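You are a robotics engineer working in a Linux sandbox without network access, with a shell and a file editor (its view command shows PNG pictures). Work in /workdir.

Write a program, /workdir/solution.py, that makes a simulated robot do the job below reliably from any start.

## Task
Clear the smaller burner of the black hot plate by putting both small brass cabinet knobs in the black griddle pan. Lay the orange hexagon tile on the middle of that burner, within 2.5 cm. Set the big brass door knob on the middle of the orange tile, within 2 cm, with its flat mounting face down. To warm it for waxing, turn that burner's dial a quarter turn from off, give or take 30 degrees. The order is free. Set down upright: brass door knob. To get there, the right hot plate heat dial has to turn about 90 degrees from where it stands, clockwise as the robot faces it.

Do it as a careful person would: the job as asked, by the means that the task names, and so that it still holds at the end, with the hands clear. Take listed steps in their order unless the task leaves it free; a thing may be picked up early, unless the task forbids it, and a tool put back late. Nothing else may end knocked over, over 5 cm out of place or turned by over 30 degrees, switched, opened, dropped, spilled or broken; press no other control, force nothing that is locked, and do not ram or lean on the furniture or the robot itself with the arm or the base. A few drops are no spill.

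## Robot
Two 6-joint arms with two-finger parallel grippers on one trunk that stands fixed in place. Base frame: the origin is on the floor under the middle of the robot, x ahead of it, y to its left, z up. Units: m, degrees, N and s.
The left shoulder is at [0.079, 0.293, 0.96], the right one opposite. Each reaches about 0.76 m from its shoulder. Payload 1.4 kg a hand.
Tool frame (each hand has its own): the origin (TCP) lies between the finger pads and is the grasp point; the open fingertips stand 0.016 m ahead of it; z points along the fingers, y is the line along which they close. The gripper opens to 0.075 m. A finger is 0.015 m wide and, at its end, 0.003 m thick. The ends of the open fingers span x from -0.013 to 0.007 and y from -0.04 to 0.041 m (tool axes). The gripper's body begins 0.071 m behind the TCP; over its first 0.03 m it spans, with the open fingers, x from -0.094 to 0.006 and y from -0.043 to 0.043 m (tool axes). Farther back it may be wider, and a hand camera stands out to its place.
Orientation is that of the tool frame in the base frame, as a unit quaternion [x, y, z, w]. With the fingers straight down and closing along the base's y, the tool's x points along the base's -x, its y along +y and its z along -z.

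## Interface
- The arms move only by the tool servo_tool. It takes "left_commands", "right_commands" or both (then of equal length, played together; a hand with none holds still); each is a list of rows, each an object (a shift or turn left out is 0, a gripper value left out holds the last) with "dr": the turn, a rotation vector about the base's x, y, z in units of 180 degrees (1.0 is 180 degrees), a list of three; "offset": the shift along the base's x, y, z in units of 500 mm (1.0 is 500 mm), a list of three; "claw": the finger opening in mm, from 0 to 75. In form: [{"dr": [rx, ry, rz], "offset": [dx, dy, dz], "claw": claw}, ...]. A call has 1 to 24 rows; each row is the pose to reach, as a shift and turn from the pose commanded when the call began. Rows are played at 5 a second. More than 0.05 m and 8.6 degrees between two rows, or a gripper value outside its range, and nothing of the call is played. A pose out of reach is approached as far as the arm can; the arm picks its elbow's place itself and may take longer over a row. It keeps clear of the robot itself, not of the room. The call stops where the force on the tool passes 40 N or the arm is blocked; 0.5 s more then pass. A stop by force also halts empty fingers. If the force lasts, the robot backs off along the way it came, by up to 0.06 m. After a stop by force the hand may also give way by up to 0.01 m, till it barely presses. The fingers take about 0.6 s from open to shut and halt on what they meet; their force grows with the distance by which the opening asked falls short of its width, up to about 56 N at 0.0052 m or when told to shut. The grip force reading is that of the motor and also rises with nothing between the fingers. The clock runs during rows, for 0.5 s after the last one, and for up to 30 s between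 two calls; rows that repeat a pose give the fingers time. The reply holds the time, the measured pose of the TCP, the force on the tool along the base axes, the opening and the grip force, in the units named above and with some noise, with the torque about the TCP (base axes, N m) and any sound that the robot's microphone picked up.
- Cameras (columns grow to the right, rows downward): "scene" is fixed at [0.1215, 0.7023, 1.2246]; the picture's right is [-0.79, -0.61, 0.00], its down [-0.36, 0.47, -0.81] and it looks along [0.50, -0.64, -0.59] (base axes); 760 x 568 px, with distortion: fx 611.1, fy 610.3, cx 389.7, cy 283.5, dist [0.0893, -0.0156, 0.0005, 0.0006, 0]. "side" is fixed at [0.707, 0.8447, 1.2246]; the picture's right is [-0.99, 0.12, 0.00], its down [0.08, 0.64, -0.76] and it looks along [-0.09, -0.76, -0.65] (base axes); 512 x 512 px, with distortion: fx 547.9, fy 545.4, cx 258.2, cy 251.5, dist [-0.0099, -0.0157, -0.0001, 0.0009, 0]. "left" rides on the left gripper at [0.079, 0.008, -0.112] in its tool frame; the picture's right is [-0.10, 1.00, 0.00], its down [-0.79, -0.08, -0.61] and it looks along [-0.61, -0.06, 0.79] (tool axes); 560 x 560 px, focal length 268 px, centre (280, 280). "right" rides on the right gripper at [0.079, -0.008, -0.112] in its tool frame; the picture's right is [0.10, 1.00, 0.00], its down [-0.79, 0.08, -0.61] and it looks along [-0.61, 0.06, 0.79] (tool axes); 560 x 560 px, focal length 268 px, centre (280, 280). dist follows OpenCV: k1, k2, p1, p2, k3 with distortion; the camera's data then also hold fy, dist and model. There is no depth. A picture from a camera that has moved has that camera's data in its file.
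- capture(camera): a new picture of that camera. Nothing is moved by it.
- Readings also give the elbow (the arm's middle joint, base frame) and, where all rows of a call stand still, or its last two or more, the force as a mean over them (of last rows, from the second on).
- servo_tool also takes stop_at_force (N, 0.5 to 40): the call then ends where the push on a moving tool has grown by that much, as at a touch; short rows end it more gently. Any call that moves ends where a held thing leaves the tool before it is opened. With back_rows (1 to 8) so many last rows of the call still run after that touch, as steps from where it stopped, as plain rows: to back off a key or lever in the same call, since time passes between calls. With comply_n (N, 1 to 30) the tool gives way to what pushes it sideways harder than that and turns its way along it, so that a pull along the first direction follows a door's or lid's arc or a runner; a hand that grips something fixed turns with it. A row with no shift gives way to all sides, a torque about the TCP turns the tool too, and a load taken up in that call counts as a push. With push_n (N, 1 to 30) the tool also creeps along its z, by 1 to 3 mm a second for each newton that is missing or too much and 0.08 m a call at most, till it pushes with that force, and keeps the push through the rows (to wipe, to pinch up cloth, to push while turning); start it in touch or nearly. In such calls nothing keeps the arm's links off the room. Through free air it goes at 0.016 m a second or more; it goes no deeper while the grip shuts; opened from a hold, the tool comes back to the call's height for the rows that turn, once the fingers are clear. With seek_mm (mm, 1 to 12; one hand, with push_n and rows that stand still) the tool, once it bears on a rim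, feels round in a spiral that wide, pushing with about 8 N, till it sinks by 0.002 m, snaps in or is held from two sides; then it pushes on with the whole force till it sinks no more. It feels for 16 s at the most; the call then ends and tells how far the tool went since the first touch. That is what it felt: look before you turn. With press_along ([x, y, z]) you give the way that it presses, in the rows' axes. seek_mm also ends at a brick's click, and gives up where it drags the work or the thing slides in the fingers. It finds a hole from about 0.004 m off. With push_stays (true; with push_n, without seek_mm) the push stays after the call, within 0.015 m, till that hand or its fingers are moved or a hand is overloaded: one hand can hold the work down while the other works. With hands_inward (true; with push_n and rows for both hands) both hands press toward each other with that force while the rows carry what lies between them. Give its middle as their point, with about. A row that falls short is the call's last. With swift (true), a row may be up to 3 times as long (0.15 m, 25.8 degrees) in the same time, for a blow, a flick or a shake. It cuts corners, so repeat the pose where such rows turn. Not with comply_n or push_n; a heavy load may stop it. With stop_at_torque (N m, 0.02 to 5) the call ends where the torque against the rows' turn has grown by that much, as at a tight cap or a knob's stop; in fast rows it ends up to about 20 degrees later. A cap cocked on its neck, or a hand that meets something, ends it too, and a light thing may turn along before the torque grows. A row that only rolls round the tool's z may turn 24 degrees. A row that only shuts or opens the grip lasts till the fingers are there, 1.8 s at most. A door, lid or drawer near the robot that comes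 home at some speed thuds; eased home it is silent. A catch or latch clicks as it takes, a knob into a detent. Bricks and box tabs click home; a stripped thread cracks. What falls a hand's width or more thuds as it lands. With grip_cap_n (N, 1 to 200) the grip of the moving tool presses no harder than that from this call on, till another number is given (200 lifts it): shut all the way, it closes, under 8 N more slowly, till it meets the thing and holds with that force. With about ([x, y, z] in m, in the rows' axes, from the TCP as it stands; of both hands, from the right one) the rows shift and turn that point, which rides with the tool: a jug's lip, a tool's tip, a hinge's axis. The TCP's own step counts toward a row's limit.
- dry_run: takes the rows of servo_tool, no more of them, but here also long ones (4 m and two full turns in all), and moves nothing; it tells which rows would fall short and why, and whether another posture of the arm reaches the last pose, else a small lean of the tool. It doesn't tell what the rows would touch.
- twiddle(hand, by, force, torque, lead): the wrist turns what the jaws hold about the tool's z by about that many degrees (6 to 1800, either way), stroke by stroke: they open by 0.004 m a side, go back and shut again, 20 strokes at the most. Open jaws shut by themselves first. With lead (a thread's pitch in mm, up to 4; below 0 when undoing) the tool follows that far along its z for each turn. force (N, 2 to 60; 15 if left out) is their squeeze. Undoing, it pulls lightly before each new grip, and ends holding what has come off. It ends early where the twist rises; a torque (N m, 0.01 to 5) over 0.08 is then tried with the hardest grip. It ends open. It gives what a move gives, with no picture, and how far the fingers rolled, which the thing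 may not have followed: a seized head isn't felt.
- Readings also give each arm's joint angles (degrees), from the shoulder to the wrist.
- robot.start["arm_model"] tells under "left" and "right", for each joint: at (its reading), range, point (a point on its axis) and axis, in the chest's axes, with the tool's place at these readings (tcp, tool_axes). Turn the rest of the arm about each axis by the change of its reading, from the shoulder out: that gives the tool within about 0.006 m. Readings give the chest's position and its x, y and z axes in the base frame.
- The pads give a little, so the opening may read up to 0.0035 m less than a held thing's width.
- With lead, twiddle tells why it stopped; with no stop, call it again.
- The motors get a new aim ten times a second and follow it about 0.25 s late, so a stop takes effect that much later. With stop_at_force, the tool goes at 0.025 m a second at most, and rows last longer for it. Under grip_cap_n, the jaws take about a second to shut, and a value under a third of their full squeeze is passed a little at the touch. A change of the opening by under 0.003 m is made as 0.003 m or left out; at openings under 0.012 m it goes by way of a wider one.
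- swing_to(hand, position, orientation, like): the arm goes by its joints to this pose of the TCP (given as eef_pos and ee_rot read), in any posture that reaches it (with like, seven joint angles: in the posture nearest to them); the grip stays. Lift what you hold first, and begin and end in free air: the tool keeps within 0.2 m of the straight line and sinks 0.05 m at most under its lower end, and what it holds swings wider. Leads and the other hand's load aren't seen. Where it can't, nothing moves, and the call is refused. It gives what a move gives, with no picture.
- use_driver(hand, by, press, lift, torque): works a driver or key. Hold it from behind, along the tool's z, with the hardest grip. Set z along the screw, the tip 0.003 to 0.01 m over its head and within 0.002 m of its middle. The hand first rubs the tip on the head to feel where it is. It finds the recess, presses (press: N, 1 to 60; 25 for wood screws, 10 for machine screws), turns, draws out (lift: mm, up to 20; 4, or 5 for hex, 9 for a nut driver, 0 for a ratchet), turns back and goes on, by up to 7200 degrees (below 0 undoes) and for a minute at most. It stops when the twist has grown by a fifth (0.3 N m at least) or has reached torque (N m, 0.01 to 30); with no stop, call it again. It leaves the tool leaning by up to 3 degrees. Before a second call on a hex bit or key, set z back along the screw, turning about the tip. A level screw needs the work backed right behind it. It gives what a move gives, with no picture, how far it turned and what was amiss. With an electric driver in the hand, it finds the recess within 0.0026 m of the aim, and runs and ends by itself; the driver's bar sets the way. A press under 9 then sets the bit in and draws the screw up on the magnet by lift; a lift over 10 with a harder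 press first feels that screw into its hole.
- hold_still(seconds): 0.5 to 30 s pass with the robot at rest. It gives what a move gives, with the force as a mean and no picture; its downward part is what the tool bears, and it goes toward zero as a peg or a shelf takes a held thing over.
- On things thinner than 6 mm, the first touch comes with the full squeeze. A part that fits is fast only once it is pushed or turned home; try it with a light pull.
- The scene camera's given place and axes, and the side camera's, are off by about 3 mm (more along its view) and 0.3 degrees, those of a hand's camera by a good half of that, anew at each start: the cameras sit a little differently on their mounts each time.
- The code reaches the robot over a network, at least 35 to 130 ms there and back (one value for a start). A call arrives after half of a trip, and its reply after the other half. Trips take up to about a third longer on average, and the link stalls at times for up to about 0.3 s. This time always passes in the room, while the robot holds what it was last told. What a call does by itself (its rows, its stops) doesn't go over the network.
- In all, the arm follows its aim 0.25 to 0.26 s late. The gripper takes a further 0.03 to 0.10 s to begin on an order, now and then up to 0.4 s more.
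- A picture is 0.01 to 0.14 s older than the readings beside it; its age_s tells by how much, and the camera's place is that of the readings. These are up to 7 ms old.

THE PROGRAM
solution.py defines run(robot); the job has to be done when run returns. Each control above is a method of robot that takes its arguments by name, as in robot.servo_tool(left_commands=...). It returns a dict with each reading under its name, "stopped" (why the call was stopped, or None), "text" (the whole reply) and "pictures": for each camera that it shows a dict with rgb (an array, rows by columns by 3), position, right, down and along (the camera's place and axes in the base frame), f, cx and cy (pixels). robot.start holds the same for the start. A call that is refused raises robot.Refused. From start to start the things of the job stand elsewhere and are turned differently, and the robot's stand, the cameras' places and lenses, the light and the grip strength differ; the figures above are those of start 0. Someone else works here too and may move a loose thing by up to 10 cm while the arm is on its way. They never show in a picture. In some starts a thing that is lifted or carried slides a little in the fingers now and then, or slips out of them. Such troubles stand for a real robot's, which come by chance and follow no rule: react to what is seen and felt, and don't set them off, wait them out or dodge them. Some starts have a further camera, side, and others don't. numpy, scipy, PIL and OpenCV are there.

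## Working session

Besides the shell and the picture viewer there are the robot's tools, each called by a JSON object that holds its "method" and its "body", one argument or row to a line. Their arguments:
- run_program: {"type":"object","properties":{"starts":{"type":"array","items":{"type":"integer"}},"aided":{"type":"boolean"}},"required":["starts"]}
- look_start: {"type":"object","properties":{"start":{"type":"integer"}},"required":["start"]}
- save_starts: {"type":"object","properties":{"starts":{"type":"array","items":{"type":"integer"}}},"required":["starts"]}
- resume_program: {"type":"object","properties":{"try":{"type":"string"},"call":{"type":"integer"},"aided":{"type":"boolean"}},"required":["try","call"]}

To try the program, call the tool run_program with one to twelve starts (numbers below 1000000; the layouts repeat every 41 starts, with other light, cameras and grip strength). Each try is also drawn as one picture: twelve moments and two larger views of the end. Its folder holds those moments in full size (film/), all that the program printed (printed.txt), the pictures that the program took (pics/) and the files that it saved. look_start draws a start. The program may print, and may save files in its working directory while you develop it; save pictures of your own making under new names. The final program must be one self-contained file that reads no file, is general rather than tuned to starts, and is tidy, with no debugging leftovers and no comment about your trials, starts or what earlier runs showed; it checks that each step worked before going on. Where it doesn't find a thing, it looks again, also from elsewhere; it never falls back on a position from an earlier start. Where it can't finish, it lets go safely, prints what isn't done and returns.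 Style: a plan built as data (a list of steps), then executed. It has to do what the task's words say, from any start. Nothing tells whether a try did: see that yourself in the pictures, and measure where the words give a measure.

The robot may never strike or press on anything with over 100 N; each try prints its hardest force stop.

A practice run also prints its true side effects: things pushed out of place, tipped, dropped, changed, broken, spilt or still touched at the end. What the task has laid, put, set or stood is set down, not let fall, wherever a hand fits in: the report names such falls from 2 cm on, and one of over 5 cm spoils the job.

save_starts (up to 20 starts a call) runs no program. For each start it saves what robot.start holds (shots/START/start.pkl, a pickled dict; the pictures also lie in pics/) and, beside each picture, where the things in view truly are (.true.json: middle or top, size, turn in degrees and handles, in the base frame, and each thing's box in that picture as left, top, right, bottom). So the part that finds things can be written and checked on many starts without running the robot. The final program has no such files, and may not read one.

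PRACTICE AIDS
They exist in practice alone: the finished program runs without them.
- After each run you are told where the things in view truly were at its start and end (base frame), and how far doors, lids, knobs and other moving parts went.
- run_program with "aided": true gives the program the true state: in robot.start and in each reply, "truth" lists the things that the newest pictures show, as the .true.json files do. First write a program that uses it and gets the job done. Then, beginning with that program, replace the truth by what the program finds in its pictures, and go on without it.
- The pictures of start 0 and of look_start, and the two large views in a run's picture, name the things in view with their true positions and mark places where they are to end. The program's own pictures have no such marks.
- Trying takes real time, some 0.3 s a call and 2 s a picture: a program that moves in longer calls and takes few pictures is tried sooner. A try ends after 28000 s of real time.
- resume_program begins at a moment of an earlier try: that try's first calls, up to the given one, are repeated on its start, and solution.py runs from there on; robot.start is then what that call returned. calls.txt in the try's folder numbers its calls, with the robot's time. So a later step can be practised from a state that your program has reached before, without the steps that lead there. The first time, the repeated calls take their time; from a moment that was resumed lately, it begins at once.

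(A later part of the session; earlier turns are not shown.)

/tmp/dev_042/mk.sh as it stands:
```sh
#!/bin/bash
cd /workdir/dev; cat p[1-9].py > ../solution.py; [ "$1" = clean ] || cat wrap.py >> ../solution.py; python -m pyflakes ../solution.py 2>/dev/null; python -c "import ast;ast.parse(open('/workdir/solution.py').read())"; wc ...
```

```bash
cd /workdir/dev; wc -l p*.py; cat p9.py
```

```text
   144 p1.py
   186 p2.py
    79 p3.py
   191 p4.py
   241 p5.py
   189 p6.py
   343 p7.py
   229 p8.py
   311 p9.py
     2 pm.py
    30 pv.py
    10 pv2.py
    18 pv3.py
     9 pv4.py
    11 pv5.py
    16 pv6.py
    12 pv7.py
    17 pv8.py
    26 pv9.py
  2064 total


# ---------------------------------------------------------------- the job

OVERHANG_SHARE = 0.68
PUSH_SINKS = (0.001, 0.004, -0.0015, 0.007)
QUARTER_TURN = 90
PLATE_PULL = 0.032


class Job(Worker):
    """The steps of the job, and the checks that tell whether they are done."""

    def __init__(self, robot):
        super().__init__(robot)
        self.nudges = 0
        self.vain_pushes = 0
        self.pushed_from = np.zeros(3)
        self.plate_drawn = 0.0
        self.dial = 0.0

    def in_pan(self, knob):
        return knob.seen() and flat_distance(knob.middle, self.site.pose("pan")[:3]) < PAN_FLOOR_RADIUS

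    def knobs_in_pan(self):
        return sum(map(self.in_pan, self.knobs))

    def tile_on_burner(self):
        return self.tile.seen() and flat_distance(self.tile.middle, self.burner()) < BURNER_RADIUS

    def tile_overhangs(self):
        return self.tile_on_burner() or self.tile.seen() and bool(self.scoops())

    def tile_centred(self):
        """The leeway grows toward the job's own when nudging does not help, or once the door knob stands on the tile."""
        leeway = np.interp(self.nudges + 5 * self.door_knob_on_tile(), [2, 6], [0.012, 0.025])
        return self.tile.seen() and flat_distance(self.tile.middle, self.burner()) < leeway

    def door_knob_on_tile(self, leeway=TILE_CORNER):
        knob = self.door_knob
        return knob.seen() and self.tile.seen() and knob.axes[2, 2] > 0.9 and flat_distance(knob.middle, self.tile.middle) < leeway

    def dial_turned(self):
        return abs(self.dial - QUARTER_TURN) < 15

    def ledges(self):
        """For each edge of what the tile lies on: the way inward, how far the tile stands out and how far it may."""
        solids = [solid for solid in self.supports(self.tile) if len(solid.half) == 2]
        solid = min(solids, key=lambda solid: abs(solid.top - self.tile.base()[2]))
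        for inward, half in zip(level(solid.heading + 90 * np.arange(4)), 2 * solid.half):
            extent = -(tile_corners(self.tile.axes) @ inward).min()
            yield inward, extent - half - (self.tile.middle - solid.centre) @ inward, OVERHANG_SHARE * extent

    def scoops(self):
        """The moves that could take the tile where it lies."""
        return possible(plan_scoop, [(arm, self.tile, inward, overhang, self.burner(), self.obstacles(self.tile))
                                     for inward, overhang, most in self.ledges() if overhang > most - 0.008 for arm in self.arms])

    def free_spots(self, thing):
        """Places for a thing's middle where it could stand for a while."""
        solids, obstacles = self.site.solids(), self.obstacles(thing)
        spots = self.site.point(grid(np.arange(-0.225, 0.06, 0.02), np.arange(-0.165, 0.14, 0.02), [0]))
        spots[:, 2] = support(obstacles, spots)
        spots = spots[np.isin(spots[:, 2], [solids[name].top for name in ("counter", "plate", "burner")])]
        spots = spots[even(obstacles, spots, thing.radius + 0.003)]
        return spots[::len(spots) // 20 + 1] + thing.height / 2 * Z

    def carry(self, thing, grasp, goals):
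        """Set a round thing down at one of the goals or where the other arm can take it on; if far off, just nearer."""
        take, put, place = plan_carry(self.arms, grasp, thing.middle, goals, self.free_spots(thing), self.obstacles(thing))
        arm = take.arm
        self.pinch(thing, grasp, take)
        by_its_edge = arm.opening() < 0.88 * 2 * thing.radius and not on_its_side(thing.axes)
        if take.cost > (0.5 if by_its_edge else 4):
            for move in possible(plan_drag, [(arm, thing, grasp.opening, self.obstacles(thing))]):
                return self.drag(thing, grasp, move)
        held = self.take(arm, thing, grasp, thing.middle + take.shift, thing.axes)
        tool = put.axes[2]
        self.travel(Move(arm, [place + LIFT * Z - tool @ held[0]], [tool], grasp.opening))
        held = self.check_hold(arm, thing, held, [self.look(arm)])
        lowest = (thing.pieces @ (tool @ held[1]).T)[..., 2].min()
        down = place - (thing.height / 2 + lowest) * Z - tool @ held[0]
        arm.glide(down + 0.005 * Z, tool, step=0.005)
        arm.settle(down + 0.005 * Z, tool)
        arm.glide(down - 0.002 * Z, step=0.0015, load=0, learn=False)
        arm.grip(grasp.opening)
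        thing.middle, thing.axes = place, tool @ take.axes[2].T @ thing.axes
        self.cargo, thing.disturbed = None, False
        arm.glide(put.tcps[1] + down - put.tcps[2])
        arm.glide(put.tcps[0])

    def too_far(self, knob):
        """Whether the fingertips fall short of a knob on the hot plate, and drawing that nearer would help."""
        def cost(pull):
            shift = -pull * level(self.site.pose("plate")[3])
            solids = [replace(solid, centre=solid.centre + shift) for solid in self.obstacles(knob)]
            return min(ways_to_hold(arm, KNOB_GRASP, knob.middle[None] + shift, solids)[2].min() for arm in self.arms)

        here, on_plate = cost(0), self.site.solids()["plate"].rim_distance(knob.middle) < 0
        return on_plate and here > AWKWARD and cost(PLATE_PULL) < min(here - 2, BLOCKED)

    def move_knob(self):
        """Take a knob to the pan: the first one to the far side, so that the second need not be lifted over it."""
        waiting = [knob for knob in self.knobs if not self.in_pan(knob)]
        knob = min(needed(*waiting), key=lambda knob: self.site.local(knob.middle)[0])
        if self.plate_drawn < PLATE_PULL / 2 and self.too_far(knob):
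            return self.draw_plate()
        pan = self.site.pose("pan")[:3] + (PAN_FLOOR + knob.height / 2) * Z
        goals = [goal for goal in pan + np.r_[circle(0.035, count=8), circle(0.065, count=12)]
                 if all(flat_distance(goal, other.middle) > 0.05 for other in self.knobs if other.seen())]
        nearness = -1 if len(waiting) > 1 else 1
        goals.sort(key=lambda goal: nearness * flat_distance(goal, knob.middle) + 2 * flat_distance(goal, pan))
        self.carry(knob, KNOB_GRASP, goals)

    def push(self, move):
        """Slide the tile with a planned push; if the last one did not move it, at another height.

        If a finger lands on something on its way down, the push goes just over that.
        """
        self.vain_pushes += flat_distance(self.tile.middle, self.pushed_from) < 0.006
        move.tcps[1:4, 2] -= PUSH_SINKS[self.vain_pushes % len(PUSH_SINKS)]
        arm = move.arm
        self.travel(move)
        self.aim(self.tile, move)
        arm.glide(*move.pose(1))
        arm.settle(*move.pose(1))
        with suppress(Trouble):
            arm.glide(*move.pose(2), step=0.004, learn=False, stop_at_force=25)
        too_high = arm.pose()[0][2] - move.pose(2)[0][2]
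        if too_high > 0.005:
            move.tcps[2:5, 2] += too_high + 0.001
            arm.glide(*move.pose(2), learn=False)
        self.pushed_from = self.tile.middle
        arm.glide(*move.pose(3), step=0.003, learn=False)
        self.tile.middle = self.tile.middle + move.slide
        arm.glide(*move.pose(4), step=0.005, learn=False)
        arm.glide(*move.pose(5))

    def draw_tile(self):
        """The tile is too wide for the fingers, so slide it out over the handiest edge of what it lies on."""
        tile, = needed(self.tile)
        ledges = [(self.arms, tile, inward, most - overhang, most, self.burner(), self.obstacles(tile))
                  for inward, overhang, most in self.ledges() if 0.004 < most - overhang < 0.5]
        self.push(cheapest(possible(plan_draw, ledges), "slide the tile over an edge"))

    def lay_tile(self):
        """Pinch the tile by its faces where it overhangs, and lay it on the burner."""
        tile, = needed(self.tile)
        scoop = cheapest(self.scoops(), "get under the tile")
        arm = scoop.arm
        self.travel(scoop)
        self.aim(tile, scoop)
        arm.glide(*scoop.pose(1))
        arm.settle(*scoop.pose(1))
        arm.glide(*scoop.pose(2), step=0.004)
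        arm.settle(*scoop.pose(2), limit=0.01, tries=2)
        arm.glide(*scoop.pose(3), step=0.002, learn=False)
        middle, axes = tilted(tile, scoop.axes[3])
        held = self.take(arm, tile, TILE_GRASP, middle + scoop.shift, axes, scoop.slide)
        self.travel(plan_lay(arm, scoop.axes[3], *held, self.burner(), self.obstacles()))
        held = self.check_hold(arm, tile, held, [self.look(arm)] + self.fixed_views())
        lay = plan_lay(arm, scoop.axes[3], *held, self.burner(), self.obstacles())
        self.travel(lay)
        arm.settle(*lay.pose(0))
        arm.glide(*lay.pose(1), step=0.004, learn=False)
        arm.glide(*lay.pose(2), step=0.004, claw=lay.opening, load=0, learn=False)
        self.cargo = None
        arm.glide(*lay.pose(3), step=0.004, learn=False)
        arm.glide(*lay.pose(4))

    def centre_tile(self):
        """Nudge the tile toward the burner's middle with the shut fingers."""
        tile, = needed(self.tile)
        if self.door_knob_on_tile():
            return self.carry(self.door_knob, DOOR_KNOB_GRASP, self.free_spots(self.door_knob))
        self.nudges += 1
        miss = flat_distance(self.burner(), tile.middle)
        way, distance = level(heading_of(self.burner() - tile.middle)), min(miss - 0.003, 0.035)
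        self.push(plan_nudge(self.arms, tile, way, distance, self.obstacles(tile)))

    def stand_door_knob(self):
        knob, tile = needed(self.door_knob, self.tile)
        if knob.axes[2, 2] < 0.9:
            raise Trouble("the door knob has fallen over")
        self.carry(knob, DOOR_KNOB_GRASP, [tile.middle + (tile.height + knob.height) / 2 * Z])

    def dial_pose(self):
        return self.site.point(DIAL_FOOT), self.site.pose("plate")[3]

    def look_at_dial(self, arm):
        """Read the dial's angle with a hand's camera; an unclear picture leaves the reckoned angle."""
        view = self.look(arm)
        angle, clearness = read_dial(view, *self.dial_pose())
        if clearness > 0.45:
            self.dial += (angle - self.dial + 110) % 180 - 110

    def grip_dial(self, move):
        """Go to the dial, check with the hand's camera how it stands, and take hold of it."""
        arm, foot, reckoned = move.arm, self.dial_pose()[0], self.dial
        self.travel(move)
        self.look(arm)
        arm.glide(*move.pose(1))
        self.look_at_dial(arm)
        if abs(self.dial - reckoned) > 12:
            raise Trouble("the dial does not stand as reckoned")
        move.shift = self.dial_pose()[0] - foot
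        arm.settle(*move.pose(1))
        arm.glide(*move.pose(2), step=0.004, learn=False)
        arm.grip(0, force=30)
        if not 0.004 < arm.opening() < DIAL_WIDTH + 0.006:
            raise Trouble("the fingers did not get hold of the dial")

    def draw_plate(self):
        """Ease the hot plate a little nearer by the dial, and find everything anew."""
        move, _ = plan_turn(self.arms, *self.dial_pose(), 0, self.obstacles())
        arm, way, burner = move.arm, -level(self.dial_pose()[1]), self.burner()
        self.grip_dial(move)
        arm.grip(0)
        start = arm.pose()[0]
        with suppress(Trouble):
            for _ in range(12):
                if (arm.pose()[0] - start) @ way < PLATE_PULL - self.plate_drawn:
                    arm.glide(arm.goal()[0] + 0.005 * way, step=0.002, learn=False)
            arm.glide(arm.pose()[0], learn=False)
        arm.grip(move.opening)
        arm.glide(arm.goal()[0] + 0.04 * way, step=0.005, learn=False)
        arm.glide(arm.goal()[0] + 0.09 * Z)
        self.park(arm)
        self.survey(0)
        self.plate_drawn += flat_distance(self.burner(), burner)

    def turn_dial(self):
        """Turn the dial by what it lacks, or by half of that where the wrist can't do more."""
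        move, stroke = plan_turn(self.arms, *self.dial_pose(), QUARTER_TURN - self.dial, self.obstacles())
        arm = move.arm
        self.grip_dial(move)
        arm.follow(arm.solve(*move.pose(np.s_[3:-1])), learn=False)
        self.dial += stroke
        arm.grip(move.opening)
        arm.glide(*move.pose(-1), step=0.005, learn=False)
        self.look_at_dial(arm)
        arm.glide(arm.goal()[0] + 0.04 * Z)


def needed(*things):
    """The things that a step can't go on without, provided that their places are known."""
    for thing in things:
        if not thing.seen():
            raise Trouble(f"the {thing.name} is nowhere to be seen")
    return things


@dataclass(frozen=True)
class Step:
    aim: str
    done: callable
    action: callable
    tries: int


PLAN = [
    Step("one cabinet knob in the pan", lambda job: job.knobs_in_pan() > 0, Job.move_knob, 10),
    Step("both cabinet knobs in the pan", lambda job: job.knobs_in_pan() > 1, Job.move_knob, 10),
    Step("the tile drawn over an edge", Job.tile_overhangs, Job.draw_tile, 8),
    Step("the tile on the burner", Job.tile_on_burner, Job.lay_tile, 5),
    Step("the tile on the burner's middle", Job.tile_centred, Job.centre_tile, 7),
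    Step("the door knob upright on the tile's middle", lambda job: job.door_knob_on_tile(0.013), Job.stand_door_knob, 10),
    Step("the dial a quarter turn from off", Job.dial_turned, Job.turn_dial, 6),
]


def attempt(action, job, *details):
    """Run an action; if it goes wrong, say so and leave the hand empty and clear."""
    try:
        action(job, *details)
        return True
    except Trouble as trouble:
        print(f"Trouble: {trouble}")
    try:
        job.let_go()
    except Trouble as trouble:
        print(f"Trouble while letting go: {trouble}")
    return False


def finish(job):
    if job.working:
        job.park(job.working)
    job.observe(job.fixed_views())


def run(robot):
    """Work on the first step of the plan that is not done, look at the result, and so on till all are done."""
    job = Job(robot)
    tries_left = {step: step.tries for step in PLAN}
    if any(attempt(Job.survey, job, aside) for aside in ASIDES):
        went_well = True
        while True:
            attempt(Job.look_around, job, not went_well)
            if all(step.done(job) for step in PLAN):
                attempt(finish, job)
            step = next((step for step in PLAN if not step.done(job)), None)
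            if step is None or not tries_left[step]:
                break
            tries_left[step] -= 1
            print(f"Next: {step.aim}")
            went_well = attempt(step.action, job)
    if job.working:
        attempt(finish, job)
    undone = [step.aim for step in PLAN if not step.done(job)]
    print("Not done: " + "; ".join(undone) if undone else "The job is done.")
```

```bash
cd /workdir; cat runs/062_start262/printed.txt; echo ----; cat runs/062_start253/printed.txt; cat dev/mk.sh; cat dev/wrap.py
```

```text
Next: one cabinet knob in the pan
Next: both cabinet knobs in the pan
Trouble: the left arm was stopped: stopped in row 9 (left hand): the held thing left the tool; the commanded pose is now the measured one
Next: both cabinet knobs in the pan
Trouble: the dial does not stand as reckoned
Trouble while letting go: the right arm came too near the robot itself
Next: both cabinet knobs in the pan
Trouble: the right arm came too near the robot itself
Next: both cabinet knobs in the pan
Trouble: the dial does not stand as reckoned
Next: both cabinet knobs in the pan
Trouble: the fingers did not meet the second cabinet knob
Next: both cabinet knobs in the pan
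Trouble: the right arm came too near the robot itself
Next: both cabinet knobs in the pan
Next: both cabinet knobs in the pan
Trouble: the second cabinet knob is no longer where it was
Next: both cabinet knobs in the pan
Next: the tile drawn over an edge
Next: the tile on the burner
Next: the tile on the burner's middle
Trouble: no arm can push the tile
Next: the tile on the burner's middle
Next: the door knob upright on the tile's middle
Next: the dial a quarter turn from off
Trouble: the dial does not stand as reckoned
Next: the dial a quarter turn from off
Trouble: the left arm was stopped: stopped in row 8 (left hand): the force on the tool passed its limit at 40 N (the readings are from after the stop); the commanded pose is now the measured one
Next: the dial a quarter turn from off
Trouble: the dial does not stand as reckoned
Next: the dial a quarter turn from off
Trouble: the dial does not stand as reckoned
Next: the dial a quarter turn from off
Trouble: the dial does not stand as reckoned
Next: the dial a quarter turn from off
Trouble: the dial does not stand as reckoned
Not done: the dial a quarter turn from off
----
Next: one cabinet knob in the pan
Trouble: the left arm was stopped: stopped in row 6 (left hand): the held thing left the tool; the commanded pose is now the measured one
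Next: one cabinet knob in the pan
Next: both cabinet knobs in the pan
Trouble: the left arm was stopped: stopped in row 8 (left hand): the held thing left the tool; the commanded pose is now the measured one
Next: both cabinet knobs in the pan
Next: both cabinet knobs in the pan
Trouble: no arm can carry it there
Next: both cabinet knobs in the pan
Trouble: no arm can carry it there
Next: both cabinet knobs in the pan
Trouble: no arm can carry it there
Next: both cabinet knobs in the pan
Trouble: no arm can carry it there
Next: both cabinet knobs in the pan
Trouble: no arm can carry it there
Next: both cabinet knobs in the pan
Trouble: no arm can carry it there
Next: both cabinet knobs in the pan
Trouble: no arm can carry it there
Next: both cabinet knobs in the pan
Trouble: no arm can carry it there
Not done: both cabinet knobs in the pan; the tile drawn over an edge; the tile on the burner; the tile on the burner's middle; the door knob upright on the tile's middle; the dial a quarter turn from off
#!/bin/bash
cd /workdir/dev; cat p[1-9].py > ../solution.py; [ "$1" = clean ] || cat wrap.py >> ../solution.py
[ "$1" = drop ] && python -c "import sys;print(open('drop.py').read() % sys.argv[1])" "$2" >> ../solution.py
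python -c "import ast;ast.parse(open('/workdir/solution.py').read())"; wc -l ../solution.py


# ---- dev logging
import time as _time
np.set_printoptions(precision=1, suppress=True, linewidth=220)
_T = {}
_NAMES = {"tile": "hexagon floor tile", "door knob": "brass door knob", "first cabinet knob": "cabinet knob", "second cabinet knob": "cabinet knob"}
class _Proxy:
    def __init__(s, r): s._r = r; s.start = r.start; s.Refused = r.Refused; s.n = 0; s.eat(r.start); s.mend()
    def mend(s):
        if 'scene' in s.start.get('pictures', {}) and 'left' in s.start['pictures']: return
        P = {}
        for c in ('side', 'scene'):
            with suppress(s.Refused): P[c] = s.capture(camera=c)['pictures'][c]
        s.start = dict(s.start, pictures=dict(reversed(P.items())))
    def eat(s, reply):
        seen = {}
        for t in reply.get('truth') or []: seen.setdefault(t['name'], []).append(t)
        for k, v in seen.items():
            if k in ('hexagon floor tile', 'brass door knob', 'cabinet knob', 'finish nail box', 'griddle pan', 'hot plate'):
                for t in v:
                    if not any(np.linalg.norm(np.subtract(t['centre'], o['centre'])) < .0025 for o in _T.get(k, [])):
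                        print('      [%d] TRUE' % s.n, k, t['centre'], t.get('yaw'), t.get('tilt'))
            _T[k] = v if len(v) >= len(_T.get(k, [])) else v + [max(_T[k], key=lambda o: np.linalg.norm(np.subtract(o['centre'], v[0]['centre'])))]
    def capture(s, **k): r = s._r.capture(**k); s.n += 1; s.eat(r); return r
    def servo_tool(s, **k):
        r = s._r.servo_tool(**k); s.n += 1
        odd = [l for l in r['text'].splitlines() if not l.startswith(('clock', 'left_', 'right_', 'chest', 'left joints allow', 'right joints allow', 'stops so far'))]
        if odd:
            side = 'left' if 'left_commands' in k else 'right'
            print('      [%d] TEXT' % s.n, ' | '.join(odd)[:400], r[side + '_joint angles'], r[side + '_eef_pos'])
        return r
    def __getattr__(s, name):
        f = getattr(s._r, name)
        def g(**k):
            r = f(**k); s.n += 1; print('      [%d] %s' % (s.n, name), ' | '.join(l for l in r['text'].splitlines() if not l.startswith(('clock', 'left_', 'right_', 'chest')))[:400]); return r
        return g
def _err(job, thing, middle=None):
    middle = thing.middle if middle is None else middle
    if middle is None: return 'LOST'
    if _NAMES[thing.name] not in _T: return str(job.site.local(middle) * 1e3)
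    c = _T['right plate'][0]; R = turn(2, c['yaw'] + 90); loc = [(np.array(t['centre']) - [*c['top'][:2], .44]) @ R for t in _T[_NAMES[thing.name]]]
    e = job.site.local(middle) - loc
    return 'e' + str(e[np.linalg.norm(e, axis=1).argmin()] * 1e3) + ('' if thing.axes is None or thing.axes[2, 2] > .7 else 'FLIP' if thing.axes[2, 2] < -.7 else 'LYING')
def _hook(cls, name, after):
    f = getattr(cls, name)
    def g(*a, **k):
        r = f(*a, **k); after(r, *a, **k); return r
    setattr(cls, name, g)
def _p(*a): print('   [%d]' % _P.n, *a)
def _desc(m):
    R = m.axes[-1]; return '%s c%.1f h%d p%d i%d' % (m.arm.side, m.cost, round(heading_of(R[:, 2])), round(-np.degrees(np.arcsin(R[2, 2]))), m.index)
def _box(j):
    if not j.box or 'finish nail box' not in _T: return ''
    c = _T['right plate'][0]; b = _T['finish nail box'][0]; e = j.site.local(j.box.centre) - (np.array(b['centre']) - c['top']) @ turn(2, c['yaw'] + 90)
    return 'box %s %d' % (e[:2] * 1e3, (j.box.heading - b['yaw'] + 90) % 180 - 90)
_hook(Worker, 'observe', lambda r, j, v: _p('observe', ' '.join(x.camera[:2] for x in v), ' '.join(t.name[:4] + ' ' + _err(j, t) for t in j.things), _box(j)))
_hook(Worker, 'aim', lambda r, j, t, m: _p('aim', t.name, _err(j, t), 'HIDDEN' * np.isscalar(m.shift), 'shift', m.shift * 1e3, 'off', m.arm.offset))
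_hook(Worker, 'travel', lambda r, j, m: _p('travel', _desc(m), 'err', (m.arm.pose()[0] - m.tcps[0]) * 1e3))
_hook(Worker, 'take', lambda r, j, a, t, *x: _p('took', t.name, r[0] * 1e3, 'w', a.opening(), 'err', (a.pose()[0] - a.goal()[0]) * 1e3))
def _held(r, j, a, t, h, v):
    tcp, tool = a.pose(); _p('held', h[0] * 1e3, '->', r[0] * 1e3, 'turn', spin_between(h[1], r[1]), 'before', _err(j, t, tcp + tool @ h[0]), 'after', _err(j, t, tcp + tool @ r[0]), 'w', a.opening())
_hook(Worker, 'check_hold', _held)
_hook(Worker, 'drag', lambda r, j, t, g, m: _p('dragged', t.name, _err(j, t)))
_hook(Arm, 'settle', lambda r, a, *x, **k: _p('settle', r * 1e3, 'sag', a.sag))
_hook(Arm, 'grip', lambda r, a, *x, **k: _p('grip', np.array(x) * [1e3, 1][:len(x)], a.opening(), 'err', (a.pose()[0] - a.goal()[0]) * 1e3, 'F', a.reading('contact_force')))
_hook(Site, 'survey', lambda r, s, *x: _p('survey', r, s.values[[0, 1, 2]] * 1e3, s.values[3].round(1), 'pan', s.local(s.pose('pan')[:3])[:2] * 1e3, 'corner', s.local(s.pose('counter')[:3])[:2] * 1e3, s.values[21:27], s.values[27:33]))
import pickle as _pk
_cm = View.colour_maps
def _cm2(self, rgb): self.rgb = rgb; return _cm(rgb)
View.colour_maps = _cm2
_U = []
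def _upd(r, s, v, afresh=False):
    if r < .3 or afresh: _p('update %.2f' % r, afresh, s.arms[v.camera].offset)
    a = s.arms[v.camera]; k = SLOTS[v.camera]
    _U.append(dict(n=_P.n, side=v.camera, r=r, q=v.joints, off=a.offset.copy(), cov=s.spread[np.ix_(k, k)], sense=a.sense.copy(), load=a.load, values=s.values.copy(), replies={x: {k: w for k, w in b.reply.items() if k not in ('pictures', 'truth', 'arm_model')} for x, b in s.arms.items()})); _pk.dump(_U, open('upd.pkl', 'wb'))
    im = cv2.resize((255 * (v.rgb / 255.) ** .6 * (.6 + .4 * v.free[..., None])).astype(np.uint8), None, fx=1.5, fy=1.5, interpolation=cv2.INTER_CUBIC)
    P = s.tracer([v])(v, s.values[None])[0, :, :2]
    for u in P[v.sample(v.free, P) > 0]: cv2.circle(im, tuple(((u + .5) * 1.5).astype(int)), 1, (0, 255, 0), -1)
    cv2.imwrite('v%03d.jpg' % _P.n, im[::-1, ::-1, ::-1])
_hook(Site, 'update', _upd)
_pr = plan_route
def plan_route(arm, goal, balls, solids):
    r = _pr(arm, goal, balls, solids); c = balls[len(hand_balls(0)):]
    if (c[:, 3] == .003).all():
        R = np.r_[[arm.sent()], r]; t, a = forward(arm.base, np.concatenate([np.linspace(x, y, 6)[:-1] for x, y in zip(R, R[1:])] + [R[-1:]]))
        P = t[:, None] + c[:, :3] @ np.swapaxes(a, 1, 2); _p('route', len(r), 'over', np.round((P[..., 2].min(1) - support(solids, P.mean(1))) * 1e3).astype(int), 'z', np.round((P[..., 2].min(1) - .44) * 1e3).astype(int))
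    return r
_rd = read_dial
def read_dial(*a):
    r = _rd(*a); t = _T.get('right hot plate heat dial'); _p('dial', np.array(r) * [1, 100], t and round(210 - t[0]['now'], 1)); return r
_run = run
def run(robot):
    global _P
    _P = _Proxy(robot); t0 = _time.process_time(); _run(_P); print('cpu', round(_time.process_time() - t0))
_run1 = run
def run(robot):
    _run1(robot); print(' ' * 2500)
```

```bash
cd /workdir/dev; cat p5.py p6.py
```

```text
# ---------------------------------------------------------------- the work place

# Heights are above the counter. The hot plate's own frame starts under the middle of its smaller burner,
# with x away from the dials and y toward the bigger burner.
COUNTER_HEIGHT = 0.44
PLATE_TOP, RING_TOP, BURNER_TOP, PAN_FLOOR, PAN_TOP = 0.0645, 0.0655, 0.075, 0.0795, 0.091
BURNER_RADIUS, RING_RADIUS, PAN_RADIUS, PAN_FLOOR_RADIUS = 0.0725, 0.0805, 0.125, 0.103
BIG_BURNER = np.array([0.0, 0.25, 0.0])
PLATE_LID = rectangle(-0.1248, 0.1238, -0.124, 0.374, 0.0616)
PLATE_FOOT = rectangle(-0.1348, 0.1217, -0.1226, 0.373, 0.0097)
DIAL_FOOT, DIAL_AXIS, DIAL_WIDTH = np.array([-0.138, 0.0, 0.0375]), np.array([0.977, 0.0, -0.21]), 0.034
DIAL_RIM = DIAL_FOOT + circle(0.016, count=24) @ turn(1, -78).T
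LANDMARKS = {
    "plate": np.r_[outline(PLATE_LID, FAR, DARK), outline(PLATE_FOOT, NEAR, DARK, closed=False),
                   outline(PLATE_FOOT[[3, 0]], NEAR, BRIGHT, closed=False),
                   outline(circle(RING_RADIUS, RING_TOP, 72), NEAR, BRIGHT)],
    "dials": np.r_[outline(DIAL_RIM, inside=BRIGHT), outline(DIAL_RIM + BIG_BURNER, inside=BRIGHT)],
    "pan": np.r_[outline(circle(PAN_RADIUS, PAN_TOP, 72), FAR), outline(circle(PAN_RADIUS, PAN_TOP, 36), NEAR, BRIGHT, 1)],
    "counter": outline([0.9 * Y, 0 * Y], inside=BRIGHT, closed=False),
    "counter's end": outline([0 * X, 0.45 * X], inside=BRIGHT, closed=False),
}
# Where the poses of the landmarks and the errors of the cameras and joints stand among the fitted values.
SLOTS = {"plate": [0, 1, 2, 3], "dials": [0, 1, 2, 3], "pan": [4, 5, 2, 3], "counter": [6, 7, 2, 8], "counter's end": [6, 7, 2, 8],
         "scene": np.arange(9, 15), "side": np.arange(15, 21), "left": np.arange(21, 27), "right": np.arange(27, 33),
         "left play": np.arange(33, 39), "right play": np.arange(39, 45),
         "left base": np.arange(45, 48), "right base": np.arange(48, 51)}
POSE_DOUBT = [0.015, 0.015, 0.003, 3.0, 0.01, 0.01, 0.01, 0.01, 1.0]
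CAMERA_DOUBT = [0.004] * 3 + [0.3] * 3
JOINT_DOUBT = [0.4, 0.3, 0.3, 2.8, 1.8, 2.8]
JOINT_PLAY = [0.2, 0.2, 0.25, 0.35, 0.3, 0.3]
BASE_DOUBT = [0.003] * 3
FIRST_SPREAD = np.diag(np.r_[POSE_DOUBT, 2 * CAMERA_DOUBT, 2 * JOINT_DOUBT, 2 * JOINT_PLAY, 2 * BASE_DOUBT] ** 2)
HOME, HOME_ERROR = np.array([0.0, 33.0, 80.0, 53.0, 0.0, 0.0]), np.array([0.005, 0.002, 0.002])
FLEX = np.array([0.0, 0.0, 0.5, 0.8, 0.0, 0.0])
# How a hand's camera may sit off its given place (along its own axes), and the edges of a finger that tell (tool axes).
MOUNT_SHIFTS, MOUNT_DOUBT = grid(*[np.linspace(-0.0048, 0.0048, 25)] * 2, np.linspace(-0.009, 0.009, 31)), [0.0015, 0.0015, 0.003]
FINGER_EDGES = (np.array([(-0.0439, 0.0014, -0.029), (-0.0058, -0.0004, 0.0132)]),
                np.array([(0.0061, 0.0027, 0.0122), (0.006, 0.0073, -0.0127), (0.006, 0.0181, -0.0384)]))


def arm_errors(side, values, joints):
    """The shifted base of an arm, and the offsets on these read joint angles, that give its hand's true pose.

    Each joint has a lasting offset, some play, and flexes under the weight of the next link.
    The base is shifted so that the lasting offsets leave the TCP nearly in its place in the home posture.
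    """
    lasting, play, shift = (values[..., SLOTS[side + part]] for part in ("", " play", " base"))
    base = arm_base(side) + HOME_ERROR * [1, SIDES[side], 1] + shift + forward(0, HOME)[0] - forward(0, HOME + lasting)[0]
    slopes = np.cumsum(joints) - joints[0] + WRIST_KINK * (np.arange(6) > 2)
    return base, lasting + play + FLEX * np.sin(np.radians(slopes))


def hand_hulls(opening):
    """Convex sets of points (tool axes) round the fingers and the gripper's body."""
    finger = np.array([[0.008, -0.001, 0.018], [-0.014, -0.001, 0.018], [0.008, 0.005, 0.018], [0.008, -0.001, -0.066],
                       [0.008, 0.03, -0.066], [0.008, 0.03, -0.05], [-0.085, -0.001, -0.055], [-0.085, 0.02, -0.055]])
    finger += opening / 2 * Y
    return [finger, finger * [1, -1, 1], grid([0.008, -0.09], [-0.058, 0.058], [-0.057, -0.085]),
            grid([0.0, -0.088], [-0.044, 0.044], [-0.08, -0.17])]


class Site:
    """The hot plate, the pan and the counter, fitted together with the errors of the cameras and the joints."""

    def __init__(self, robot, arms):
        self.robot, self.arms = robot, arms
        self.values = np.zeros(len(FIRST_SPREAD))
        self.spread = FIRST_SPREAD.copy()
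        self.last_looked = {side: arm.read_joints() for side, arm in arms.items()}
        self.mount_scores = dict.fromkeys(arms, -0.05 * np.square(MOUNT_SHIFTS / MOUNT_DOUBT).sum(1))
        self.fixed = [name for name in robot.start["pictures"] if name not in arms]

    def pose(self, landmark):
        return self.values[SLOTS[landmark]]

    def point(self, local, landmark="plate"):
        return placed(np.atleast_2d(local), self.pose(landmark)).reshape(np.shape(local))

    def local(self, points):
        """Points in the hot plate's own frame."""
        pose = self.pose("plate")
        return (points - pose[:3]) @ turn(2, pose[3])

    def solids(self):
        """What stands in the arms' way, by name. An oven with things on it adjoins the counter's right end."""
        _, _, floor, heading = self.pose("plate")
        along, pan = self.pose("counter")[3], self.pose("pan")[:3]
        return {
            "counter": Solid(self.point([0.26, 0.7, 0], "counter"), (0.26, 0.7), floor, along),
            "oven": Solid(self.point([0.26, -0.3, 0], "counter"), (0.26, 0.3), floor + 0.3, along),
            "things on the oven": Solid(self.point([0.29, -0.3, 0], "counter"), (0.23, 0.295), floor + 0.47, along),
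            "plate": Solid(self.point(PLATE_LID.mean(0)), tuple(np.ptp(PLATE_LID, axis=0)[:2] / 2), floor + PLATE_TOP, heading),
            "burner": Solid(self.point(0 * Z), (BURNER_RADIUS,), floor + BURNER_TOP),
            "pan": Solid(pan, (PAN_FLOOR_RADIUS,), floor + PAN_FLOOR),
            "pan rim": Solid(pan, (PAN_RADIUS,), floor + PAN_TOP, hollow=PAN_FLOOR_RADIUS),
        }

    def view(self, camera):
        """A new picture, placed as well as is known, with the arms masked out."""
        view = View(self.robot.capture(camera=camera)["pictures"][camera])
        view.camera, view.mount = camera, (view.eye, view.axes)
        if camera in self.arms:
            view.joints = self.arms[camera].read_joints()
            tcp, axes = forward(arm_base(camera), view.joints)
            view.mount = (view.eye - tcp) @ axes, axes.T @ view.axes
            self.check_mount(view, self.arms[camera])
        view.eye, view.axes = self.camera_pose(view, self.values)
        for side, arm in self.arms.items():
            tcp, axes = arm.pose()
            for hull in hand_hulls(arm.opening()):
                view.cover(tcp + hull @ axes.T)
            if side != camera:
                bones = skeleton(arm.read_base, arm.posture(tcp, axes)[0])[:4]
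                for ends in zip(bones, bones[1:]):
                    view.cover((np.array(ends)[:, None] + 0.06 * np.r_[np.eye(3), -np.eye(3)]).reshape(-1, 3))
        view.plain *= view.free
        return view

    def check_mount(self, view, arm):
        """Gather evidence of where a hand's camera sits, from where the open fingers show in its picture."""
        if arm.opening() < 0.04:
            return
        tcp, tool = arm.read_pose()
        eye, axes = (view.eye - tcp) @ tool, tool.T @ view.axes
        marks = np.concatenate([outline((edge + arm.opening() / 2 * Y) * [1, side, 1], spacing=0.004, closed=False)
                                for edge in FINGER_EDGES for side in (1, -1)])
        poses = -MOUNT_SHIFTS @ axes.T @ np.eye(3, 4)
        scores = edge_scores([view], lambda view, trials: trace(marks, trials, view, eye, axes), poses, 1.0)
        self.mount_scores[arm.side] = self.mount_scores[arm.side] + scores

    def camera_pose(self, view, values):
        eye, axes = view.mount
        if view.camera not in self.arms:
            errors = values[..., SLOTS[view.camera]]
            return eye + errors[..., :3], spin(errors[..., 3:]) @ axes
        base, offset = arm_errors(view.camera, values, view.joints)
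        tcp, tool = forward(base, shortened(base - arm_base(view.camera), view.joints + offset))
        return tcp + tool @ (eye + axes @ MOUNT_SHIFTS[self.mount_scores[view.camera].argmax()]), tool @ axes

    def tracer(self, views, landmarks=LANDMARKS, thin=1):
        """A function that traces the landmarks in one of these views for trials of all the values."""
        screens = [self.solids()[name] for name in ("plate", "pan", "pan rim")]
        marks = {(view, name): LANDMARKS[name][in_sight(self.point(LANDMARKS[name][:, :3], name), view.eye, screens)][::thin]
                 for view in views for name in landmarks}

        def draw(view, trials):
            eye, axes = self.camera_pose(view, trials)
            return np.concatenate([trace(marks[view, name], trials[:, SLOTS[name]], view, eye[:, None], axes)
                                   for name in landmarks], axis=1)
        return draw

    def adopt(self, values, spread, views):
        self.values, self.spread = values, spread
        for side, arm in self.arms.items():
            arm.base, arm.offset = arm_errors(side, values, arm.read_joints())
        for view in views:
            view.eye, view.axes = self.camera_pose(view, values)

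    def align(self, view, landmarks, trials=5000):
        """Search as widely as the doubt goes for the values that explain a picture, then fit them.

        Returns the share of the marks in sight that found their edge.
        """
        views = [view]
        draw, sketch = self.tracer(views, landmarks), self.tracer(views, landmarks, thin=3)
        random, root = np.random.default_rng(0), np.linalg.cholesky(self.spread)
        steps = np.zeros((1, len(self.values)))
        for blur, width, kept in ((8, 1.2, 400), (4, 0.35, 150), (2.5, 0.18, 60), (1.5, 0.1, 30)):
            steps = steps[random.integers(len(steps), size=trials)] + width * random.normal(size=(trials, len(self.values)))
            steps = steps[np.argsort(-edge_scores(views, sketch, self.values + steps @ root.T, blur))[:kept * trials // 5000]]
        fits = [fit_edges(views, draw, self.values, self.spread, self.values + root @ step) for step in (0 * steps[0], *steps[::3])]
        values, spread, found, sought = max(fits, key=lambda fit: fit[2] - np.square(np.linalg.solve(root, fit[0] - self.values)).sum() / 2)
        self.adopt(values, spread, views)
        return found / (sought + 10)

    def refit(self, views, landmarks):
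        """Fit all values afresh to these views."""
        prior = np.where(np.arange(len(self.values)) < len(POSE_DOUBT), self.values, 0)
        prior[SLOTS["plate"][2]] = COUNTER_HEIGHT
        self.adopt(*fit_edges(views, self.tracer(views, landmarks), prior, FIRST_SPREAD, self.values, (4, 3, 2))[:2], views)

    def search(self, views, landmark, beside, xs, ys, turns=(0,)):
        """Put a landmark in that one of these poses, given in another one's frame, in which its outline shows best."""
        poses = grid(xs, ys, [0], turns)
        poses = np.c_[self.point(poses[:, :3], beside), self.pose(beside)[3] + poses[:, 3]]
        self.values[SLOTS[landmark]] = poses[outline_scores(views, LANDMARKS[landmark], poses, 1.5).argmax()]

    def follow_pan(self, views):
        """Take the pan to have been moved if its rim shows far better somewhere else."""
        shifts = grid(*[np.linspace(-0.12, 0.12, 61)] * 2, [0], [0])
        scores = outline_scores(views, LANDMARKS["pan"], self.pose("pan") + shifts, 2)
        if scores.max() > 1.5 * scores[np.linalg.norm(shifts, axis=1) < 0.01].max() + 1.5:
            slots = SLOTS["pan"][:2]
            self.values[slots] += shifts[scores.argmax(), :2]
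            self.spread[slots, slots] += 0.005 ** 2

    def find_plate(self, views):
        body = np.r_[outline(PLATE_LID, FAR, DARK, 0.04), outline(PLATE_FOOT, NEAR, DARK, 0.04)]
        rings = np.r_[outline(circle(BURNER_RADIUS, BURNER_TOP, 12), spacing=1),
                      outline(circle(PAN_RADIUS, PAN_TOP) + BIG_BURNER, spacing=1)]
        poses = grid(np.arange(0.3, 0.85, 0.015), np.arange(-0.65, 0.5, 0.015), [COUNTER_HEIGHT], np.arange(-60, 61, 4))
        scores = outline_scores(views, body, poses, 5)
        best = np.argsort(-scores)[:3000]
        scores = scores[best] + outline_scores(views, rings, poses[best], 4)
        self.values[SLOTS["plate"]] = poses[best[scores.argmax()]]
        self.values[SLOTS["pan"][:2]] = self.point(BIG_BURNER)[:2]

    def survey(self, fixed, hands):
        """Find the landmarks and the arms' errors from scratch. Returns whether all pictures bear them out.

        In the end each picture is matched anew to what the others show, in case it had locked on to wrong edges.
        """
        self.adopt(np.zeros(len(FIRST_SPREAD)), FIRST_SPREAD.copy(), fixed + hands)
        self.find_plate(fixed)
        for view in fixed:
            self.align(view, ["plate"])
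        self.search(fixed, "pan", "plate", *(BIG_BURNER[:2, None] + np.arange(-0.06, 0.061, 0.003)))
        self.search(fixed, "counter", "plate", np.arange(-0.45, -0.14, 0.002), [-0.3], np.arange(-1, 8.1, 0.5))
        self.refit(fixed, ["plate", "pan", "counter"])
        for view in hands:
            self.align(view, ["plate", "pan", "counter"])
        views, shares = fixed + hands, []
        self.search(views, "counter's end", "counter", [0], np.arange(-0.5, 0.1, 0.002))
        for view in views:
            self.refit([other for other in views if other is not view], LANDMARKS)
            shares.append(self.align(view, LANDMARKS))
        self.refit(views, LANDMARKS)
        return min(shares) > 0.38

    def update(self, view, afresh=False):
        """Let a new picture of a hand's camera correct that arm's joint offsets; afresh, little is taken as known."""
        lasting, play = SLOTS[view.camera], SLOTS[f"{view.camera} play"]
        kept = np.ones(len(self.values))
        kept[play] = 0.8 * np.exp(-np.abs(view.joints - self.last_looked[view.camera]).max() / 30)
        self.values = kept * self.values
        self.spread = self.spread * np.outer(kept, kept) + FIRST_SPREAD * (1 - kept ** 2)
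        self.spread[lasting, lasting] += afresh * np.square(JOINT_DOUBT) / 2
        self.last_looked[view.camera] = view.joints
        return self.align(view, LANDMARKS, 5000 if afresh else 2000)


# ---------------------------------------------------------------- the loose things

WORK_RADIUS = 0.44
BOX_HALF, BOX_HEIGHT, BOX_BAND = (0.045, 0.03), 0.05, 0.28
TILE_CORNER, TILE_FLAT, TILE_THICKNESS = 0.045, 0.039, 0.007


def lathe(*profile):
    """Convex pieces of a round thing, from (radius, height) pairs."""
    return np.array([np.r_[circle(*low), circle(*high)] for low, high in zip(profile, profile[1:])])


def on_its_side(axes):
    return abs(axes[2, 2]) < 0.7


@dataclass(eq=False)
class Thing:
    """A loose thing: how it looks, its middle and axes as last seen, and whether it may have tumbled over."""
    name: str
    colour: str
    pieces: np.ndarray
    middle: np.ndarray = None
    axes: np.ndarray = None
    disturbed: bool = False

    def __post_init__(self):
        self.radius, self.height = self.pieces[..., 0].max(), np.ptp(self.pieces[..., 2])
        self.pieces = self.pieces - (self.pieces[..., 2].max() - self.height / 2) * Z

    def seen(self):
        return self.middle is not None

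    def rise(self, axes):
        """How high the middle is above what the thing rests on."""
        return self.radius if on_its_side(axes) else self.height / 2

    def base(self):
        return self.middle - self.rise(self.axes) * Z

    def solid(self):
        radius = np.hypot(self.radius, self.height / 2) if on_its_side(self.axes) else self.radius
        return Solid(self.middle, (radius,), self.middle[2] + self.rise(self.axes))

    def area(self, view, middle):
        """Roughly how many pixels it fills where nothing hides it."""
        return 1.2 * self.radius * self.height * (view.focal[0] / np.linalg.norm(middle - view.eye)) ** 2

    def overlap(self, view, middle, axes):
        """Of the pixels that it would fill in that pose: the evidence for it, those of its colour, those in sight."""
        pixels = view.pixels(middle + self.pieces @ axes.T)
        low = np.maximum(pixels.min((0, 1)) - 2, 0).astype(int)
        high = np.minimum(pixels.max((0, 1)) + 3, view.size).astype(int)
        if pixels.min() < -9e3 or np.any(high <= low):
            return np.zeros(3)
        mask = np.zeros((high - low)[::-1], np.uint8)
        for piece in (pixels - low) * 16:
            cv2.fillConvexPoly(mask, cv2.convexHull(piece.astype(np.int32)), 255, cv2.LINE_AA, 4)
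        window = np.s_[low[1]:high[1], low[0]:high[0]]
        colour, plain = view.colours[self.colour][window] * mask / 255, view.plain[window] * (mask / 255)
        return np.array([colour.sum() - 0.4 * plain.sum(), colour.sum(), colour.sum() + plain.sum()])

    def fit(self, views, pose_of, units):
        """The pose pose_of(values), for values near 0, in which it shows best, and the evidence for that pose."""
        def evidence(values):
            return sum(self.overlap(view, *pose_of(values))[0] / area for view, area in zip(views, areas))

        values = np.zeros(len(units))
        areas = [self.area(view, pose_of(values)[0]) for view in views]
        best = evidence(values)
        for size in (8, 4, 2, 1, 0.5):
            for _ in range(4):
                trials = values + size * np.r_[np.diag(units), -np.diag(units)]
                scores = [evidence(trial) for trial in trials]
                if max(scores) <= best:
                    break
                values, best = trials[np.argmax(scores)], max(scores)
        return pose_of(values), best

    def fit_resting(self, views, middle, axes):
        """The same for a thing that may only have slid and turned on its support."""
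        units = [0.001, 0.001, 2.0] if self.colour == "orange" or on_its_side(axes) else [0.001, 0.001]
        return self.fit(views, lambda values: (middle + [*values[:2], 0], turn(2, sum(values[2:])) @ axes), units)

    def fit_on(self, views, base, axes):
        """The same for a thing near a point of its support. A disturbed one may also be upside down or on its side."""
        ways_up = [np.eye(3), turn(0, 180), *(turn(2, np.arange(0, 360, 60)) @ turn(1, 90))] if self.disturbed else [axes]
        fits = [self.fit_resting(views, base + self.rise(axes) * Z, axes) for axes in ways_up]
        return max(fits, key=lambda fit: fit[1] * (1 if fit is fits[0] else 0.85))

    def share(self, views, middle, axes):
        """Which share of it shows its colour, as far as it is in sight, in the picture that shows it best."""
        return max(coloured / (seen + 25) for _, coloured, seen in (self.overlap(view, middle, axes) for view in views))

    def exposed(self, view, middle, axes):
        """Whether enough of it would be in sight to tell if it is there."""
        return self.overlap(view, middle, axes)[2] > 0.4 * self.area(view, middle)

    def screen(self, view, solids):
        """Leave those pixels out of a picture in which one of the solids stands before the thing."""
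        size = np.hypot(self.radius, self.height / 2) + 0.01
        points = self.middle + grid(*[np.linspace(-size, size, 41)] * 2) @ square_to(self.middle - view.eye)
        hidden = ~in_sight(points, view.eye, [solid for solid in solids if solid.top > self.base()[2] + 0.004])
        reach = 1 + 0.08 * size * view.focal[0] / np.linalg.norm(self.middle - view.eye)
        for pixel in view.pixels(points[hidden]):
            cv2.circle(view.plain, np.int32(pixel), int(reach), 0, -1)

    def erase(self, views):
        """Take the thing out of the pictures' colour maps, so that it is not found twice."""
        for view in views:
            mask = np.zeros_like(view.free)
            for piece in view.pixels(self.middle + self.pieces @ self.axes.T):
                if piece.min() > -9e3:
                    cv2.fillConvexPoly(mask, cv2.convexHull(piece.astype(np.int32)), 1)
            kept = 1 - cv2.dilate(mask, np.ones((7, 7), np.uint8))
            view.colours[self.colour] *= kept
            view.plain *= kept


def make_things():
    knob = lathe((0.0125, 0), (0.015, 0.0045), (0.006, 0.0125), (0.005, 0.021), (0.009, 0.025))
    return [Thing("tile", "orange", np.r_[circle(TILE_CORNER, 0, 6), circle(TILE_CORNER, TILE_THICKNESS, 6)][None]),
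            Thing("door knob", "brass", lathe((0.031, 0), (0.031, 0.005), (0.012, 0.012), (0.011, 0.03), (0.024, 0.041),
                                              (0.027, 0.05), (0.016, 0.064))),
            Thing("first cabinet knob", "brass", knob), Thing("second cabinet knob", "brass", knob)]


def find(thing, views, near, solids, heights=()):
    """Search pictures for a thing that rests near a point, on one of the solids or at one of the heights. Returns its pose."""
    places = []
    for view in views:
        count, _, stats, centres = cv2.connectedComponentsWithStats(np.uint8(view.colours[thing.colour] > 0.5))
        for centre in centres[1:][stats[1:, cv2.CC_STAT_AREA] > 12]:
            for top in {solid.top for solid in solids} | set(heights):
                place = view.at_height(centre, top + thing.height / 2)
                under = support(solids, place)
                if flat_distance(place, near) < WORK_RADIUS and (under == top or top in heights and 0 < under < top):
                    places.append(place)
    places.sort(key=lambda place: -sum(thing.overlap(view, place, np.eye(3))[0] / thing.area(view, place) for view in views))
    distinct = [place for index, place in enumerate(places)
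                if all(np.linalg.norm(place - other) > 0.008 for other in places[:index])]
    fits = [thing.fit_on(views, place - thing.height / 2 * Z, np.eye(3)) for place in distinct[:4]]
    if fits:
        pose, _ = max(fits, key=lambda fit: fit[1])
        return pose, thing.share(views, *pose)
    return None, 0


def find_box(tile, views, box):
    """The box under the tile, by the blue bands along the foot of its long sides and along one edge of its top.

    As far as the pictures don't say otherwise, it is where it was last seen, or else under the tile's middle.
    """
    along, across = grid(np.linspace(-0.95, 0.95, 16) * BOX_HALF[0], np.linspace(0.15, 0.85, 3)).T
    bands = [(np.outer(along, X) + side * BOX_HALF[1] * Y + np.outer(across, BOX_BAND * BOX_HEIGHT * Z), side * Y) for side in (1, -1)]
    bands.append((np.outer(along, X) + np.outer(1 - 2 * BOX_BAND * across, BOX_HALF[1] * Y) + BOX_HEIGHT * Z, Z))
    foot = tile.base() - BOX_HEIGHT * Z
    last = box if box and box.rim_distance(tile.middle) < 0 else None

    def scores(poses):
        total = -4 * flat_distance(poses, (last.centre if last else foot) @ np.eye(3, 4))
        if last:
            total -= 0.1 * np.abs(np.sin(np.radians(poses[:, 3] - last.heading)))
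        for view in views:
            evidence = cv2.GaussianBlur((1.4 * view.blue - 0.4 * view.plain) * view.free, (0, 0), 0.7)
            sight = (view.eye - foot) / np.linalg.norm(view.eye - foot)
            for points, normal in bands:
                facing = np.maximum(turn(2, poses[:, 3]) @ normal @ sight, 0)
                total += facing * view.sample(evidence, view.pixels(placed(points, poses))).mean(1)
        return total

    poses = np.r_[foot, 0] + grid(*[np.linspace(-0.042, 0.042, 15)] * 2, [0], np.arange(0, 360, 8))
    poses = poses[np.argsort(-scores(poses))[:6], None] + grid(*[np.linspace(-0.004, 0.004, 9)] * 2, [0], np.linspace(-6, 6, 9))
    best = max(zip(scores(poses.reshape(-1, 4)), poses.reshape(-1, 4)), key=lambda pair: pair[0])[1]
    return Solid(best[:3], BOX_HALF, tile.base()[2], best[3])


def read_dial(view, foot, heading):
    """How far the dial's fin is turned clockwise from upright (-45 to 135), and how clearly it shows (0 to 1)."""
    axis, right = turn(2, heading) @ DIAL_AXIS, level(heading - 90)
    across, up = np.meshgrid(*[np.linspace(-0.012, 0.012, 49)] * 2)
    pixels = view.pixels(foot - 0.012 * axis + across[..., None] * right + up[..., None] * np.cross(right, axis))
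    face = cv2.remap(view.tone, pixels.astype(np.float32), None, cv2.INTER_LINEAR)
    upward, rightward = np.gradient(cv2.GaussianBlur(face, (0, 0), 1.5))
    slope = (rightward + 1j * upward) * (np.hypot(across, up) < 0.011) * view.sample(view.free, pixels)
    ways = slope ** 2 / (np.abs(slope) + 0.02)
    return (45 - np.degrees(np.angle(ways.sum())) / 2) % 180 - 45, np.abs(ways.sum()) / (np.abs(ways).sum() + 1)
```

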